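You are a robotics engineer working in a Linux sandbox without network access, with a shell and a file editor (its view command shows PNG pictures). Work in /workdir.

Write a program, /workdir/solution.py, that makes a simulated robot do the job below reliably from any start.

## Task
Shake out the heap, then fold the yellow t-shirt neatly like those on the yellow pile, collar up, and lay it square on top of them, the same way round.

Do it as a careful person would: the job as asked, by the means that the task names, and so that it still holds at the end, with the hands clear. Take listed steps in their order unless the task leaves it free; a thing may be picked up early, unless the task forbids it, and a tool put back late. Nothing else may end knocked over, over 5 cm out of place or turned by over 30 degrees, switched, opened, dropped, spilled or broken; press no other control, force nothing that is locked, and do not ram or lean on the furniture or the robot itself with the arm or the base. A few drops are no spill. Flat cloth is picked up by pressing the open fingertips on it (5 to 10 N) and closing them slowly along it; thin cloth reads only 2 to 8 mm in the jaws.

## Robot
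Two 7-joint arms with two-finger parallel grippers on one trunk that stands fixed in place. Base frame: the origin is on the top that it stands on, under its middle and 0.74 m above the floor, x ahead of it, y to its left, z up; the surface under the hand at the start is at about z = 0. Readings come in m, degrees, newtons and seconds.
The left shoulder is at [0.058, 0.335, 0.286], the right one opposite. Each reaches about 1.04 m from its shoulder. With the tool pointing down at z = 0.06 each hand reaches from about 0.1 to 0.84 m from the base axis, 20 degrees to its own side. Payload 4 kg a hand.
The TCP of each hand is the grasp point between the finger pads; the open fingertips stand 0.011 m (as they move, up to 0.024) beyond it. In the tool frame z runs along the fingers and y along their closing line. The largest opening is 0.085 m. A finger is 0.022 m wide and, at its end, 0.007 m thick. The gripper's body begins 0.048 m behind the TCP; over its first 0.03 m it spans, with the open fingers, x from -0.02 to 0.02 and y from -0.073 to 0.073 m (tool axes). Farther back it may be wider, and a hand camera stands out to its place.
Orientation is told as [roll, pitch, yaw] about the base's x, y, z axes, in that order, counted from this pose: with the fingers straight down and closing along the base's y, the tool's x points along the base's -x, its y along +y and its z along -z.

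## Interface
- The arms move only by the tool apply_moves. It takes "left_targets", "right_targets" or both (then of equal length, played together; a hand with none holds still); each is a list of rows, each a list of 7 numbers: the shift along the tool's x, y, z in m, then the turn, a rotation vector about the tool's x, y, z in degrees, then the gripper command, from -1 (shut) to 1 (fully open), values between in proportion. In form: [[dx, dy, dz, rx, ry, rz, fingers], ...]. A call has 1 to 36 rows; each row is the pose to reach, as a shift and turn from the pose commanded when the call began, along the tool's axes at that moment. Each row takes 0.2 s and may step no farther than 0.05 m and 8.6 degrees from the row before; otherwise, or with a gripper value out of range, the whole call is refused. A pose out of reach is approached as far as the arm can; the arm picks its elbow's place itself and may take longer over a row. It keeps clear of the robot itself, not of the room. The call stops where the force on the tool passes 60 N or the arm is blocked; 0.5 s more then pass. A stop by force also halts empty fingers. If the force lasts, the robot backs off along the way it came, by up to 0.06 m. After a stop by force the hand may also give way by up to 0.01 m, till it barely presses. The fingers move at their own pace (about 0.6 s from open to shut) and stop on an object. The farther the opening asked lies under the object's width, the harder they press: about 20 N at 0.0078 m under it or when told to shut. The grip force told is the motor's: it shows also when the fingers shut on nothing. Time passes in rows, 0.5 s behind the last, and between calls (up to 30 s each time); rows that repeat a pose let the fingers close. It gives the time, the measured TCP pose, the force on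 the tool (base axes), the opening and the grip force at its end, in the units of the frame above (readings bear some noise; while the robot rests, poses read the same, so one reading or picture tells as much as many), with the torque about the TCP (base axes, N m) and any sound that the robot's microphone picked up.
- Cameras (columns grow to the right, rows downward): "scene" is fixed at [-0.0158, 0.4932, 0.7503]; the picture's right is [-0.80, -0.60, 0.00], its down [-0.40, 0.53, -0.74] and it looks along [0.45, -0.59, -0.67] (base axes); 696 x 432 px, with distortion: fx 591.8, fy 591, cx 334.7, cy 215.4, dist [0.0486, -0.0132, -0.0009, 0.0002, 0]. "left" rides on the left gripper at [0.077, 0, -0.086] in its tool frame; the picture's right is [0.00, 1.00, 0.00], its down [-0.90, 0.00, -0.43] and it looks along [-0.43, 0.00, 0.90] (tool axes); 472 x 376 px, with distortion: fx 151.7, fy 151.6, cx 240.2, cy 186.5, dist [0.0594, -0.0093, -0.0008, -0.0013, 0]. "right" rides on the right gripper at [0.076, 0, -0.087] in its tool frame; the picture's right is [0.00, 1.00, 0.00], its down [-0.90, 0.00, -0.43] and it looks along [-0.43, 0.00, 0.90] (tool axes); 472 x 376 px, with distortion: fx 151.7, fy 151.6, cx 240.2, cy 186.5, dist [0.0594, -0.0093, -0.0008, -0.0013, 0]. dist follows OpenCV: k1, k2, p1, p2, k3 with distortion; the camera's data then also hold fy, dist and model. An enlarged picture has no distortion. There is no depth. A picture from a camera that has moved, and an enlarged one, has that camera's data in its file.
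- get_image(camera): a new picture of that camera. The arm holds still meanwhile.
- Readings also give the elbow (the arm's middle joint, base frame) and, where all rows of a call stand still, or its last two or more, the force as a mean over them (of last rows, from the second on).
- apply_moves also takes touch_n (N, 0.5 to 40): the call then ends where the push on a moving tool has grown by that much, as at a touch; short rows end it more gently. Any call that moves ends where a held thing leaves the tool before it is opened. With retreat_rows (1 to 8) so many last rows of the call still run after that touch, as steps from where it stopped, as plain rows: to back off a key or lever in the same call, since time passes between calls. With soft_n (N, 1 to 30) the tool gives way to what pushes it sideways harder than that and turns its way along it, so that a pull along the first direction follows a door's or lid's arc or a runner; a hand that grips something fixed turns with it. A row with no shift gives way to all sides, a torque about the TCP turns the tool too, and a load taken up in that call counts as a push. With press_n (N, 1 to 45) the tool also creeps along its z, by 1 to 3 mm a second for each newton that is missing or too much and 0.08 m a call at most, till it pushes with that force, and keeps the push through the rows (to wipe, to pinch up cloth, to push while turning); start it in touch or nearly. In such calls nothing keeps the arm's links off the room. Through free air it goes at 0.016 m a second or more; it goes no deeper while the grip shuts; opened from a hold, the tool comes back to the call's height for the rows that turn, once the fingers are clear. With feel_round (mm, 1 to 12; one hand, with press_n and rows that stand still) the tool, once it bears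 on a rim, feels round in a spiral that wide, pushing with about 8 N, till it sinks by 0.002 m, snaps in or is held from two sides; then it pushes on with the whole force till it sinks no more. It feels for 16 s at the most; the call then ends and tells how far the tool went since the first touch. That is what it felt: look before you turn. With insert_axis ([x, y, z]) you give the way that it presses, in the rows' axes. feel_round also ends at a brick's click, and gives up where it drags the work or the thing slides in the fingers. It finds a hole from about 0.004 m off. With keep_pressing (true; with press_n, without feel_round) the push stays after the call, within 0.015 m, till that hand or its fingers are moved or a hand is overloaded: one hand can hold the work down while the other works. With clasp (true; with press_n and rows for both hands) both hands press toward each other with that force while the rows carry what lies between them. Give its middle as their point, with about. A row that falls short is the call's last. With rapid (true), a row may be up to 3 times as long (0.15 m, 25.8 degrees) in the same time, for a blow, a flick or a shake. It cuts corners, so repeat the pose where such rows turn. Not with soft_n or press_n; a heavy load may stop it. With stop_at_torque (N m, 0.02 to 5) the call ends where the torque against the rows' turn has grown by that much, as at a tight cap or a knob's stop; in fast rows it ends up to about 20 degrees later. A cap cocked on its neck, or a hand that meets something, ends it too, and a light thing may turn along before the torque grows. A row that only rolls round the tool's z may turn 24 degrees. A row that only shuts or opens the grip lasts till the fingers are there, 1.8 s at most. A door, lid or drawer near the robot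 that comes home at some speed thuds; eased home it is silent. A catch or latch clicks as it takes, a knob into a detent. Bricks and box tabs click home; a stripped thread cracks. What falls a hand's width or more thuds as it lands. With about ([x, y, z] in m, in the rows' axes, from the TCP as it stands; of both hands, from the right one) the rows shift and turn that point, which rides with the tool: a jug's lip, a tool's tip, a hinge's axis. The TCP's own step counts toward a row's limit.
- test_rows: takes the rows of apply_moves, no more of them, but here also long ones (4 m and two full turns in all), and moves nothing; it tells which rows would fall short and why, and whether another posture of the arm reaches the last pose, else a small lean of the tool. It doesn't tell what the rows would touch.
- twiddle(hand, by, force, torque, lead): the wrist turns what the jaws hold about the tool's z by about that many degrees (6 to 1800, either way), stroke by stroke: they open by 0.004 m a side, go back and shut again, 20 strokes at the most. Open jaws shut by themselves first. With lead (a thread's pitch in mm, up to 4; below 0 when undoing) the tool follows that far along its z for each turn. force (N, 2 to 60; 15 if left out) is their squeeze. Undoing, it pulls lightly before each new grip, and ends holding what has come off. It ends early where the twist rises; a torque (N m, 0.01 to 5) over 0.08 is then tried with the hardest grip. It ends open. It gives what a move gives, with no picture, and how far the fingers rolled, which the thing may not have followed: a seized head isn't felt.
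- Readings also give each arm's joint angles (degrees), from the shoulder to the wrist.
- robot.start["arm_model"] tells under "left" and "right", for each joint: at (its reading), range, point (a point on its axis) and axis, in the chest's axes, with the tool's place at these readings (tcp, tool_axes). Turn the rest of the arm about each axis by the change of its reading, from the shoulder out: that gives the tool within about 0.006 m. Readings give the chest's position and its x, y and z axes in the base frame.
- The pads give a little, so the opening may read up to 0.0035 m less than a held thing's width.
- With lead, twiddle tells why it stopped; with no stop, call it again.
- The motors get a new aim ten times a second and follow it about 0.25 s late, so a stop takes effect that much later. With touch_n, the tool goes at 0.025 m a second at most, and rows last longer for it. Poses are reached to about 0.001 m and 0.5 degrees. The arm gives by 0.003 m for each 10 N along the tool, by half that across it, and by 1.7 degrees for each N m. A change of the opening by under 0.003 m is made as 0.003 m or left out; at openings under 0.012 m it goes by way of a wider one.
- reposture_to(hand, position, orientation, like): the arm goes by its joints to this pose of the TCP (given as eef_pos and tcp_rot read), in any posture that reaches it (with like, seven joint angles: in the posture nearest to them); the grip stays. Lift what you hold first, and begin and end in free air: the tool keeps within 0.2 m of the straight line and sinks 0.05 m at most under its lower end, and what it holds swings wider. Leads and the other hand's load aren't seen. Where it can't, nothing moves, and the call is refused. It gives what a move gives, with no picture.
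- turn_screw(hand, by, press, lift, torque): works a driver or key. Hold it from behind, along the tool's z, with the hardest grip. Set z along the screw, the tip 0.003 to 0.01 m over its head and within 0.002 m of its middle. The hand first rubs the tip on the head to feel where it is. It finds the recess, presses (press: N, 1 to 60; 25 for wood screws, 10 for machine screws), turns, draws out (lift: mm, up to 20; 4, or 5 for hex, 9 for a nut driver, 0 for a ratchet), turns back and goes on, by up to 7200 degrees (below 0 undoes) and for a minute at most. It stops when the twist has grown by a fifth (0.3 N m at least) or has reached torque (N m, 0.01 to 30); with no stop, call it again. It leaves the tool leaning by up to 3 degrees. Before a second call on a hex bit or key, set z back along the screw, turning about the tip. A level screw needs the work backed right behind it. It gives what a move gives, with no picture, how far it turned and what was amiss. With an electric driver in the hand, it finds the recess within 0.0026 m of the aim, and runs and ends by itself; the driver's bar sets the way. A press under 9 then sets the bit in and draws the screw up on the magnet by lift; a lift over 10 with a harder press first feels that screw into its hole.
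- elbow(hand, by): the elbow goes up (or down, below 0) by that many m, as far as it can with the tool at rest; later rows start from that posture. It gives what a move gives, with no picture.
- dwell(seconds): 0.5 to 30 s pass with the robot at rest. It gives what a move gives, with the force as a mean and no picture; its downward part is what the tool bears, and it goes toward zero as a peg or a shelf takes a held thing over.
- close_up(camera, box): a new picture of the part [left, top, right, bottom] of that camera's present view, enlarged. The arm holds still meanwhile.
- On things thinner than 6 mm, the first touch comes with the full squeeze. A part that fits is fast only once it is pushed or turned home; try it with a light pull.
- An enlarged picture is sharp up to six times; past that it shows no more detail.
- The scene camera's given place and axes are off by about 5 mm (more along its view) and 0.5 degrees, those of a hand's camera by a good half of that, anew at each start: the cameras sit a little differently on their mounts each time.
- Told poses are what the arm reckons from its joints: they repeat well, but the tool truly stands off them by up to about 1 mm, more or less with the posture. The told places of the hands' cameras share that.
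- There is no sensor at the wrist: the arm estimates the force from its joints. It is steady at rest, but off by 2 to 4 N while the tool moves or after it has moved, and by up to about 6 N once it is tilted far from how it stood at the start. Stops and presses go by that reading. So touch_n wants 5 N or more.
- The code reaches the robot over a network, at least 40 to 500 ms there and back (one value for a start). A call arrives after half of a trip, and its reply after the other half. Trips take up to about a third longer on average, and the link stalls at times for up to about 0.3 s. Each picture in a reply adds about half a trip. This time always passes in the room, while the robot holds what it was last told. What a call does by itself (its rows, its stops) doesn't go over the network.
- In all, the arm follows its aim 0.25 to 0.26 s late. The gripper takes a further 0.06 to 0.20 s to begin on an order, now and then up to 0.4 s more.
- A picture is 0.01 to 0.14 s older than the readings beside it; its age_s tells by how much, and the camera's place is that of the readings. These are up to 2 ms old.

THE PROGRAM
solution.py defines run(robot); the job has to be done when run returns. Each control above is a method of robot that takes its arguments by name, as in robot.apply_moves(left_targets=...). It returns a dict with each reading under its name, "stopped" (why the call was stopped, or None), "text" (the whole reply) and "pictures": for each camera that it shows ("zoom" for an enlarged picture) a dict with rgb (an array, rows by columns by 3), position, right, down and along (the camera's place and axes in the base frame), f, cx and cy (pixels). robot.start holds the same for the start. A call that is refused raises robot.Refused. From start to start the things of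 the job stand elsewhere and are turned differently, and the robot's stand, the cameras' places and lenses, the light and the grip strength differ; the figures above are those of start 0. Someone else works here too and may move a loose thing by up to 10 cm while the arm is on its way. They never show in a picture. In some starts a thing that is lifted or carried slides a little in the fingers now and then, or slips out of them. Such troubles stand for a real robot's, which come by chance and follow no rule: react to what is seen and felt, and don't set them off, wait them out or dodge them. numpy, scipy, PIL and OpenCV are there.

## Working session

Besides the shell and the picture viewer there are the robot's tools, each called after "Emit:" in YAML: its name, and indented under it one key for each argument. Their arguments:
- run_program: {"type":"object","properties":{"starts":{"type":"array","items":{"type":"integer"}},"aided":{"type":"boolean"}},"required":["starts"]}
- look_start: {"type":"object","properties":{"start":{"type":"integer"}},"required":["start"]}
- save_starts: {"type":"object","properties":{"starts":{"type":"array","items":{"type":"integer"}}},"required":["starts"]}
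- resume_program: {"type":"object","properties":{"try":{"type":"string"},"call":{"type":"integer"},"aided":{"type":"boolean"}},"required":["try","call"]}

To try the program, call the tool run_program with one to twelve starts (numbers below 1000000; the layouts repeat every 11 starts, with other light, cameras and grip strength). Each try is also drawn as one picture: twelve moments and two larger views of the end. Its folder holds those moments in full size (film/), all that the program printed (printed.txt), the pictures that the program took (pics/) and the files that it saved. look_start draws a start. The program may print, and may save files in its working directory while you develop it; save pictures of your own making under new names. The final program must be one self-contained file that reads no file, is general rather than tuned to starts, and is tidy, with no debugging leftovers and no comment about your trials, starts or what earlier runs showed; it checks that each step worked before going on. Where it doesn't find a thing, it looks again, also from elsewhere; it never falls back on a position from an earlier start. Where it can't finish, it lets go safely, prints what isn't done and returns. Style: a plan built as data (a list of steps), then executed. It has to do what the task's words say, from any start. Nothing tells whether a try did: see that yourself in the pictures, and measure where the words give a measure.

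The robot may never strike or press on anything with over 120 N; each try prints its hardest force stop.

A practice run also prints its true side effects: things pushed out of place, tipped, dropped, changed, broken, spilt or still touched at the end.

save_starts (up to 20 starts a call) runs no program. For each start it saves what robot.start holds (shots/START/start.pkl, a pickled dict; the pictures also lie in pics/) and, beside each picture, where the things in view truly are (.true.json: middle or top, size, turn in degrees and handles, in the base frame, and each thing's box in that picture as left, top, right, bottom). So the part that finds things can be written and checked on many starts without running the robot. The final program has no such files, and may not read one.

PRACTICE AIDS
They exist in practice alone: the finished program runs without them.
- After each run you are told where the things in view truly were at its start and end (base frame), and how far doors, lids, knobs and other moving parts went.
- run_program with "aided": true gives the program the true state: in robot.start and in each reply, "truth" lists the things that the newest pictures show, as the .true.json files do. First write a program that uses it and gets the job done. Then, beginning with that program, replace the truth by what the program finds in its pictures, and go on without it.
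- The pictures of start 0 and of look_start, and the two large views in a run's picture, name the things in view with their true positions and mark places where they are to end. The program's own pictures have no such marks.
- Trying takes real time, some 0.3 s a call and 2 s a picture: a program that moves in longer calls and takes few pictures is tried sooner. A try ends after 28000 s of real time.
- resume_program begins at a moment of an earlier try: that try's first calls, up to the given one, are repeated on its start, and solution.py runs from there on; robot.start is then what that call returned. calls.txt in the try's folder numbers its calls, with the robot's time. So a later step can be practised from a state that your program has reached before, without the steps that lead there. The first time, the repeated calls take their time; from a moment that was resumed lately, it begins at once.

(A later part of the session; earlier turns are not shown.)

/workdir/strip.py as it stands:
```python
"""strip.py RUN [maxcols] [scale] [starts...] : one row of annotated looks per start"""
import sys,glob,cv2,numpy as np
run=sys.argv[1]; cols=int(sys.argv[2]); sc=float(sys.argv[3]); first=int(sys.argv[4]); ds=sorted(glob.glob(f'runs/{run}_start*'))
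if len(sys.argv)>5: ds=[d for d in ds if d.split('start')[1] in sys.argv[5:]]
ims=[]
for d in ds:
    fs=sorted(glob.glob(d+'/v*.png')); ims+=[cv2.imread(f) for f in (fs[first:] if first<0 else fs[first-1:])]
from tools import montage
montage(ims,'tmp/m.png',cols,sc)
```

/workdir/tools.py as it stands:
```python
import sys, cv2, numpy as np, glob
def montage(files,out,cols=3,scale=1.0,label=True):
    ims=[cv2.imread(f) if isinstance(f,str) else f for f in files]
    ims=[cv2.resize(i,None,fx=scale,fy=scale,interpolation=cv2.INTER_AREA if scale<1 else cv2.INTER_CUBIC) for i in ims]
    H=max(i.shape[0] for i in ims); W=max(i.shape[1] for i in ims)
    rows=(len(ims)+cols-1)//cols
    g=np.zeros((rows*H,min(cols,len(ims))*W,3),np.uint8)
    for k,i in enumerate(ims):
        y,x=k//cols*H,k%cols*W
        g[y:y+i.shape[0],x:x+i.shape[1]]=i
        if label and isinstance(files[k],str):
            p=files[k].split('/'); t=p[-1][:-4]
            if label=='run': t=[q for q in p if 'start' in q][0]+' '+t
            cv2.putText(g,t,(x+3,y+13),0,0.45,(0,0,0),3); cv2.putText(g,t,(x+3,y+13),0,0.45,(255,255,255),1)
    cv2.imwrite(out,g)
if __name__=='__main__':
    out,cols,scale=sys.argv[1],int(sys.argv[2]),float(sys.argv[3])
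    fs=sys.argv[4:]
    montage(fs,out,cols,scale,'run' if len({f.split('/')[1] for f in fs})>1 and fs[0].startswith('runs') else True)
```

Emit:
run_program:
  starts: [122,123,124,125,126,127,128,129,130,131,132,136]
  aided: true

```text
start 122: the program ran to its end; ended at 511 s after 222 calls; force stops 0; side effects: child tee is still touched; picture: runs/022_start122/film.png
truly, at the start (base frame, m): yellow t-shirt middle [0.273, 0.051, 0.03], its own corners (two of the hem, then the upper outer ends) [[0.254, 0.106, 0.002], [0.32, 0.116, 0.002], [0.353, 0.055, 0.002], [0.246, 0.026, 0.001]], the middle of its top edge [0.325, 0.053, 0.038], 21% lying open; folded yellow t-shirt middle [0.244, 0.489, 0.03], turned -119.0 degrees; folded yellow t-shirt middle [0.236, 0.497, 0.01], turned -122.0 degrees; steel collar middle [0.348, -0.12, 0.006], turned -94.0 degrees; moistener foot middle [0.238, -0.12, 0.008], turned -90.0 degrees; white roller middle [0.306, -0.25, 0.022], turned 1.0 degrees; moistener leaflet middle [0.572, -0.245, 0.133], turned -90.0 degrees; felt wick middle [0.383, -0.25, 0.009], turned -90.0 degrees; roller chock middle [0.308, -0.25, 0.006], turned -90.0 degrees; blue well middle [0.223, -0.25, 0.026], turned -87.0 degrees
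truly, at the end (base frame, m): yellow t-shirt middle [0.44, 0.157, 0.292], its own corners (two of the hem, then the upper outer ends) [[0.239, 0.137, 0.362], [0.313, 0.115, 0.153], [0.436, 0.209, 0.325], [0.496, 0.191, 0.199]], the middle of its top edge [0.636, 0.166, 0.36], 23% lying open
!! spread the s dev time cap
CRASH SystemError('dev time cap')

start 123: the program ran to its end; ended at 343 s after 136 calls; force stops 0; side effects: none; picture: runs/022_start123/film.png
truly, at the start (base frame, m): yellow t-shirt middle [-0.108, -0.232, 0.035], its own corners (two of the hem, then the upper outer ends) [[-0.156, -0.31, 0.015], [-0.088, -0.26, 0.002], [-0.008, -0.234, 0.001], [-0.2, -0.197, 0.004]], the middle of its top edge [-0.077, -0.143, 0.004], 22% lying open
truly, at the end (base frame, m): yellow t-shirt middle [0.13, 0.107, 0.055], its own corners (two of the hem, then the upper outer ends) [[0.215, 0.043, 0.051], [0.123, 0.014, 0.051], [0.139, 0.111, 0.045], [0.184, 0.153, 0.049]], the middle of its top edge [0.183, 0.037, 0.052], 28% lying open; folded yellow t-shirt middle [0.14, 0.105, 0.03], turned -149.0 degrees; folded yellow t-shirt middle [0.139, 0.114, 0.01], turned -152.0 degrees; cap plate middle [0.209, 0.541, 0.005], turned -41.0 degrees

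start 124: the program ran to its end; ended at 504 s after 208 calls; force stops 0; side effects: none; picture: runs/022_start124/film.png
truly, at the start (base frame, m): yellow t-shirt middle [-0.097, -0.229, 0.03], its own corners (two of the hem, then the upper outer ends) [[-0.124, -0.281, 0.002], [-0.177, -0.242, 0.002], [-0.156, -0.176, 0.002], [-0.061, -0.231, 0.001]], the middle of its top edge [-0.135, -0.194, 0.038], 20% lying open
truly, at the end (base frame, m): yellow t-shirt middle [0.518, 0.115, 0.006], its own corners (two of the hem, then the upper outer ends) [[0.419, -0.025, 0.025], [0.673, 0.045, 0.018], [0.646, 0.272, 0.01], [0.349, 0.145, 0.001]], the middle of its top edge [0.474, 0.273, 0.002], 80% lying open; folded yellow t-shirt middle [0.159, 0.14, 0.03], turned -129.0 degrees; folded yellow t-shirt middle [0.159, 0.148, 0.01], turned -132.0 degrees
!! spread the s dev time cap
CRASH SystemError('dev time cap')

start 125: the program ran to its end; ended at 468 s after 216 calls; force stops 0; side effects: none; picture: runs/022_start125/film.png
truly, at the start (base frame, m): yellow t-shirt middle [0.288, -0.241, 0.035], its own corners (two of the hem, then the upper outer ends) [[0.309, -0.33, 0.015], [0.322, -0.246, 0.002], [0.36, -0.171, 0.001], [0.198, -0.28, 0.004]], the middle of its top edge [0.247, -0.155, 0.004], 22% lying open; steel collar middle [0.348, -0.42, 0.006], turned -94.0 degrees; folded yellow t-shirt middle [0.172, 0.154, 0.03], turned -87.0 degrees; folded yellow t-shirt middle [0.166, 0.158, 0.01], turned -89.0 degrees; moistener foot middle [0.238, -0.42, 0.008], turned -90.0 degrees
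truly, at the end (base frame, m): yellow t-shirt middle [0.159, 0.154, 0.053], its own corners (two of the hem, then the upper outer ends) [[0.25, 0.212, 0.058], [0.26, 0.113, 0.049], [0.135, 0.105, 0.051], [0.161, 0.161, 0.046]], the middle of its top edge [0.253, 0.146, 0.049], 29% lying open; folded yellow t-shirt middle [0.172, 0.154, 0.03], turned -87.0 degrees; folded yellow t-shirt middle [0.166, 0.158, 0.01], turned -89.0 degrees; moistener foot middle [0.238, -0.42, 0.008], turned -90.0 degrees; steel collar middle [0.348, -0.42, 0.006], turned -94.0 degrees; white roller middle [0.307, -0.55, 0.022], turned 1.0 degrees; blue well middle [0.223, -0.55, 0.026], turned -87.0 degrees; roller chock middle [0.308, -0.55, 0.006], turned -90.0 degrees; felt wick middle [0.383, -0.55, 0.009], turned -90.0 degrees

start 126: the program ran to its end; ended at 496 s after 212 calls; force stops 0; side effects: child tee is still touched; picture: runs/022_start126/film.png
truly, at the start (base frame, m): yellow t-shirt middle [0.278, -0.239, 0.035], its own corners (two of the hem, then the upper outer ends) [[0.257, -0.15, 0.015], [0.244, -0.234, 0.002], [0.206, -0.309, 0.001], [0.368, -0.2, 0.004]], the middle of its top edge [0.319, -0.325, 0.004], 22% lying open; steel collar middle [0.348, -0.42, 0.006], turned -94.0 degrees; moistener leaflet middle [0.571, -0.545, 0.133], turned -90.0 degrees; folded yellow t-shirt middle [0.232, 0.144, 0.03], turned -112.0 degrees; moistener foot middle [0.238, -0.42, 0.008], turned -90.0 degrees; folded yellow t-shirt middle [0.224, 0.15, 0.01], turned -115.0 degrees; felt wick middle [0.383, -0.55, 0.009], turned -90.0 degrees; white roller middle [0.306, -0.55, 0.022], turned 1.0 degrees; roller chock middle [0.308, -0.55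, 0.006], turned -90.0 degrees
truly, at the end (base frame, m): yellow t-shirt middle [0.431, -0.066, 0.26], its own corners (two of the hem, then the upper outer ends) [[0.52, -0.129, 0.425], [0.323, -0.015, 0.429], [0.31, 0.038, 0.136], [0.557, -0.12, 0.17]], the middle of its top edge [0.433, -0.092, 0.091], 23% lying open; folded yellow t-shirt middle [0.231, 0.142, 0.03], turned -113.0 degrees
!! spread the s dev time cap
CRASH SystemError('dev time cap')

start 127: the program ran to its end; ended at 326 s after 175 calls; force stops 0; side effects: none; picture: runs/022_start127/film.png
truly, at the start (base frame, m): yellow t-shirt middle [0.243, -0.181, 0.03], its own corners (two of the hem, then the upper outer ends) [[0.262, -0.236, 0.002], [0.196, -0.246, 0.002], [0.164, -0.185, 0.002], [0.27, -0.156, 0.001]], the middle of its top edge [0.191, -0.183, 0.038], 20% lying open; folded yellow t-shirt middle [0.312, 0.201, 0.03], turned -78.0 degrees; folded yellow t-shirt middle [0.305, 0.208, 0.01], turned -81.0 degrees; steel collar middle [0.298, -0.37, 0.006], turned -94.0 degrees; moistener leaflet middle [0.522, -0.495, 0.133], turned -90.0 degrees; moistener foot middle [0.188, -0.37, 0.008], turned -90.0 degrees
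truly, at the end (base frame, m): yellow t-shirt middle [0.244, -0.021, 0.014], its own corners (two of the hem, then the upper outer ends) [[0.217, 0.113, 0.018], [0.321, 0.069, 0.023], [0.306, -0.043, 0.01], [0.218, -0.066, 0.014]], the middle of its top edge [0.243, 0.054, 0.01], 32% lying open
!! find the pil the pile is not to be seen
!! find the pil the pile is not to be seen
!! find the pil the pile is not to be seen
Not done: find the pile again, lay the shirt on the pile (the pile is not to be seen).

start 128: the program ran to its end; ended at 510 s after 237 calls; force stops 0; side effects: child tee is still touched; picture: runs/022_start128/film.png
truly, at the start (base frame, m): yellow t-shirt middle [0.243, -0.181, 0.03], its own corners (two of the hem, then the upper outer ends) [[0.262, -0.236, 0.002], [0.196, -0.246, 0.002], [0.164, -0.185, 0.002], [0.27, -0.156, 0.001]], the middle of its top edge [0.191, -0.183, 0.038], 20% lying open; folded yellow t-shirt middle [0.373, 0.265, 0.03], turned -59.0 degrees; folded yellow t-shirt middle [0.364, 0.265, 0.01], turned -62.0 degrees
truly, at the end (base frame, m): yellow t-shirt middle [0.413, -0.057, 0.009], its own corners (two of the hem, then the upper outer ends) [[0.436, 0.15, 0.002], [0.295, 0.101, 0.004], [0.345, -0.035, 0.02], [0.48, -0.084, 0.015]], the middle of its top edge [0.388, -0.168, 0.009], 51% lying open; steel collar middle [0.298, -0.37, 0.006], turned -94.0 degrees; moistener foot middle [0.188, -0.37, 0.008], turned -90.0 degrees; felt wick middle [0.333, -0.5, 0.009], turned -90.0 degrees; white roller middle [0.257, -0.5, 0.022], turned 1.0 degrees; roller chock middle [0.258, -0.5, 0.006], turned -90.0 degrees; moistener leaflet middle [0.522, -0.495, 0.133],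 turned -90.0 degrees; blue well middle [0.173, -0.5, 0.026], turned -87.0 degrees; folded yellow t-shirt middle [0.373, 0.265, 0.03], turned -59.0 degrees; folded yellow t-shirt middle [0.364, 0.265, 0.01], turned -62.0 degrees
!! spread the s dev time cap
CRASH SystemError('dev time cap')

start 129: the program ran to its end; ended at 286 s after 111 calls; force stops 0; side effects: none; picture: runs/022_start129/film.png
truly, at the start (base frame, m): yellow t-shirt middle [0.223, -0.199, 0.03], its own corners (two of the hem, then the upper outer ends) [[0.204, -0.144, 0.002], [0.27, -0.134, 0.002], [0.303, -0.195, 0.002], [0.196, -0.224, 0.001]], the middle of its top edge [0.275, -0.197, 0.038], 21% lying open; folded yellow t-shirt middle [0.314, 0.254, 0.03], turned -70.0 degrees; folded yellow t-shirt middle [0.306, 0.26, 0.01], turned -73.0 degrees; steel collar middle [0.298, -0.37, 0.006], turned -94.0 degrees; moistener leaflet middle [0.522, -0.495, 0.133], turned -90.0 degrees; moistener foot middle [0.188, -0.37, 0.008], turned -90.0 degrees
truly, at the end (base frame, m): yellow t-shirt middle [0.299, 0.238, 0.052], its own corners (two of the hem, then the upper outer ends) [[0.356, 0.354, 0.057], [0.419, 0.224, 0.057], [0.318, 0.205, 0.049], [0.243, 0.273, 0.052]], the middle of its top edge [0.374, 0.278, 0.049], 32% lying open; folded yellow t-shirt middle [0.314, 0.254, 0.03], turned -70.0 degrees; folded yellow t-shirt middle [0.306, 0.26, 0.01], turned -73.0 degrees; steel collar middle [0.298, -0.37, 0.006], turned -94.0 degrees; white roller middle [0.257, -0.5, 0.022], turned 1.0 degrees; moistener foot middle [0.188, -0.37, 0.008], turned -90.0 degrees; blue well middle [0.173, -0.5, 0.026], turned -87.0 degrees; roller chock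 middle [0.258, -0.5, 0.006], turned -90.0 degrees; felt wick middle [0.333, -0.5, 0.009], turned -90.0 degrees; moistener leaflet middle [0.522, -0.495, 0.133], turned -90.0 degrees

start 130: the program ran to its end; ended at 305 s after 131 calls; force stops 0; side effects: none; picture: runs/022_start130/film.png
truly, at the start (base frame, m): yellow t-shirt middle [0.288, 0.059, 0.035], its own corners (two of the hem, then the upper outer ends) [[0.309, -0.03, 0.015], [0.322, 0.054, 0.002], [0.36, 0.129, 0.001], [0.198, 0.02, 0.004]], the middle of its top edge [0.247, 0.145, 0.004], 22% lying open; steel collar middle [0.348, -0.12, 0.006], turned -94.0 degrees; folded yellow t-shirt middle [0.176, 0.514, 0.03], turned -96.0 degrees; moistener foot middle [0.238, -0.12, 0.008], turned -90.0 degrees; folded yellow t-shirt middle [0.17, 0.519, 0.01], turned -99.0 degrees; moistener leaflet middle [0.572, -0.245, 0.133], turned -90.0 degrees; white roller middle [0.306, -0.25, 0.022], turned 1.0 degrees; felt wick middle [0.383, -0.25, 0.009], turned -90.0 degrees; roller chock middle [0.308, -0.25, 0.006], turned -90.0 degrees
truly, at the end (base frame, m): yellow t-shirt middle [0.178, 0.511, 0.056], its own corners (two of the hem, then the upper outer ends) [[0.272, 0.565, 0.056], [0.264, 0.449, 0.048], [0.199, 0.514, 0.052], [0.155, 0.58, 0.051]], the middle of its top edge [0.266, 0.509, 0.046], 28% lying open; folded yellow t-shirt middle [0.176, 0.514, 0.03], turned -96.0 degrees; folded yellow t-shirt middle [0.17, 0.519, 0.01], turned -99.0 degrees; blue cloth middle [0.303, -0.414, 0.029], its own corners [[0.263, -0.399, 0.005], [0.306, -0.514, 0.007], [0.25, -0.428, 0.044], [0.272, -0.324, 0.016]], 20% lying open; white roller middle [0.306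, -0.25, 0.022], turned 1.0 degrees; green tray middle [0.296, -0.443, 0.011], turned -83.0 degrees; blue well middle [0.223, -0.25, 0.026], turned -87.0 degrees; roller chock middle [0.308, -0.25, 0.006], turned -90.0 degrees; felt wick middle [0.383, -0.25, 0.009], turned -90.0 degrees

start 131: the program ran to its end; ended at 493 s after 212 calls; force stops 0; side effects: none; picture: runs/022_start131/film.png
truly, at the start (base frame, m): yellow t-shirt middle [0.228, -0.189, 0.035], its own corners (two of the hem, then the upper outer ends) [[0.207, -0.1, 0.015], [0.194, -0.184, 0.002], [0.156, -0.259, 0.001], [0.318, -0.15, 0.004]], the middle of its top edge [0.269, -0.275, 0.004], 22% lying open; folded yellow t-shirt middle [0.361, 0.22, 0.03], turned -83.0 degrees; folded yellow t-shirt middle [0.355, 0.227, 0.01], turned -85.0 degrees; steel collar middle [0.298, -0.37, 0.006], turned -94.0 degrees; moistener leaflet middle [0.521, -0.495, 0.133], turned -90.0 degrees
truly, at the end (base frame, m): yellow t-shirt middle [0.488, -0.088, 0.007], its own corners (two of the hem, then the upper outer ends) [[0.291, 0.011, 0.002], [0.499, 0.133, 0.002], [0.533, -0.039, 0.02], [0.358, -0.23, 0.027]], the middle of its top edge [0.57, -0.17, 0.019], 72% lying open; steel collar middle [0.298, -0.37, 0.006], turned -94.0 degrees; white roller middle [0.256, -0.5, 0.022], turned 1.0 degrees; moistener foot middle [0.188, -0.37, 0.008], turned -90.0 degrees; blue well middle [0.173, -0.5, 0.026], turned -87.0 degrees; roller chock middle [0.258, -0.5, 0.006], turned -90.0 degrees; felt wick middle [0.333, -0.5, 0.009], turned -90.0 degrees; moistener leaflet middle [0.521, -0.495, 0.133], turned -90.0 degrees; folded yellow t-shirt middle [0.361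, 0.22, 0.03], turned -83.0 degrees
!! spread the s dev time cap
CRASH SystemError('dev time cap')

start 132: the program ran to its end; ended at 507 s after 194 calls; force stops 0; side effects: child tee is still touched; picture: runs/022_start132/film.png
truly, at the start (base frame, m): yellow t-shirt middle [0.273, -0.249, 0.03], its own corners (two of the hem, then the upper outer ends) [[0.254, -0.194, 0.002], [0.32, -0.184, 0.002], [0.353, -0.245, 0.002], [0.246, -0.274, 0.001]], the middle of its top edge [0.325, -0.247, 0.038], 21% lying open; folded yellow t-shirt middle [0.256, 0.16, 0.03], turned -82.0 degrees; folded yellow t-shirt middle [0.249, 0.167, 0.01], turned -85.0 degrees; steel collar middle [0.348, -0.42, 0.006], turned -94.0 degrees
truly, at the end (base frame, m): yellow t-shirt middle [0.468, -0.118, 0.281], its own corners (two of the hem, then the upper outer ends) [[0.424, -0.197, 0.077], [0.585, -0.063, 0.105], [0.516, -0.001, 0.394], [0.361, -0.172, 0.271]], the middle of its top edge [0.389, -0.118, 0.418], 19% lying open
!! spread the s dev time cap
CRASH SystemError('dev time cap')

start 136: the program ran to its end; ended at 496 s after 224 calls; force stops 0; side effects: none; picture: runs/022_start136/film.png
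truly, at the start (base frame, m): yellow t-shirt middle [0.287, -0.241, 0.035], its own corners (two of the hem, then the upper outer ends) [[0.309, -0.33, 0.015], [0.322, -0.246, 0.002], [0.359, -0.171, 0.001], [0.198, -0.28, 0.004]], the middle of its top edge [0.247, -0.155, 0.004], 22% lying open; folded yellow t-shirt middle [0.172, 0.154, 0.03], turned -87.0 degrees; folded yellow t-shirt middle [0.166, 0.158, 0.01], turned -89.0 degrees
truly, at the end (base frame, m): yellow t-shirt middle [0.154, 0.145, 0.053], its own corners (two of the hem, then the upper outer ends) [[0.25, 0.219, 0.05], [0.26, 0.105, 0.06], [0.169, 0.076, 0.049], [0.117, 0.216, 0.052]], the middle of its top edge [0.24, 0.17, 0.048], 30% lying open; folded yellow t-shirt middle [0.172, 0.154, 0.03], turned -87.0 degrees; folded yellow t-shirt middle [0.166, 0.158, 0.01], turned -89.0 degrees; moistener foot middle [0.238, -0.42, 0.008], turned -90.0 degrees; steel collar middle [0.348, -0.42, 0.006], turned -94.0 degrees; white roller middle [0.306, -0.55, 0.022], turned 1.0 degrees; blue well middle [0.223, -0.55, 0.026], turned -87.0 degrees; roller chock middle [0.308, -0.55, 0.006], turned -90.0 degrees; felt wick middle [0.383, -0.55, 0.009], turned -90.0 degrees
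```

```bash
cd /workdir; python3 last.py 022 5 123 125 129 130 136; cp tmp/m.png tmp/m1.png; python3 strip.py 022 14 0.47 3 122 124 126 128 131 132
```

```text
(no output)
```

```bash
cd /workdir; ls; wc -l src/*.py
```

```text
__pycache__
build.sh
core.py
dev.py
dev2.py
dev_main.py
e1.py
e2.py
e3.py
fake.py
fk.sh
gap.py
geo.py
hemlaid.py
hooks.py
kin.py
last.py
lg.py
old_survey.py
pics
rig0.py
runs
shots
show.py
solution.py
src
start0
strip.py
sub.py
t_arm.py
t_ik.py
t_lay.py
t_map.py
t_tr.py
t_w.py
tmp
tools.py
var.py
   69 src/a_base.py
  368 src/b_arms.py
   93 src/c_see.py
  112 src/d_room.py
  219 src/e_cloth.py
  197 src/f_haul.py
  104 src/g_layout.py
  133 src/h_handle.py
  228 src/i_job.py
 1523 total
```

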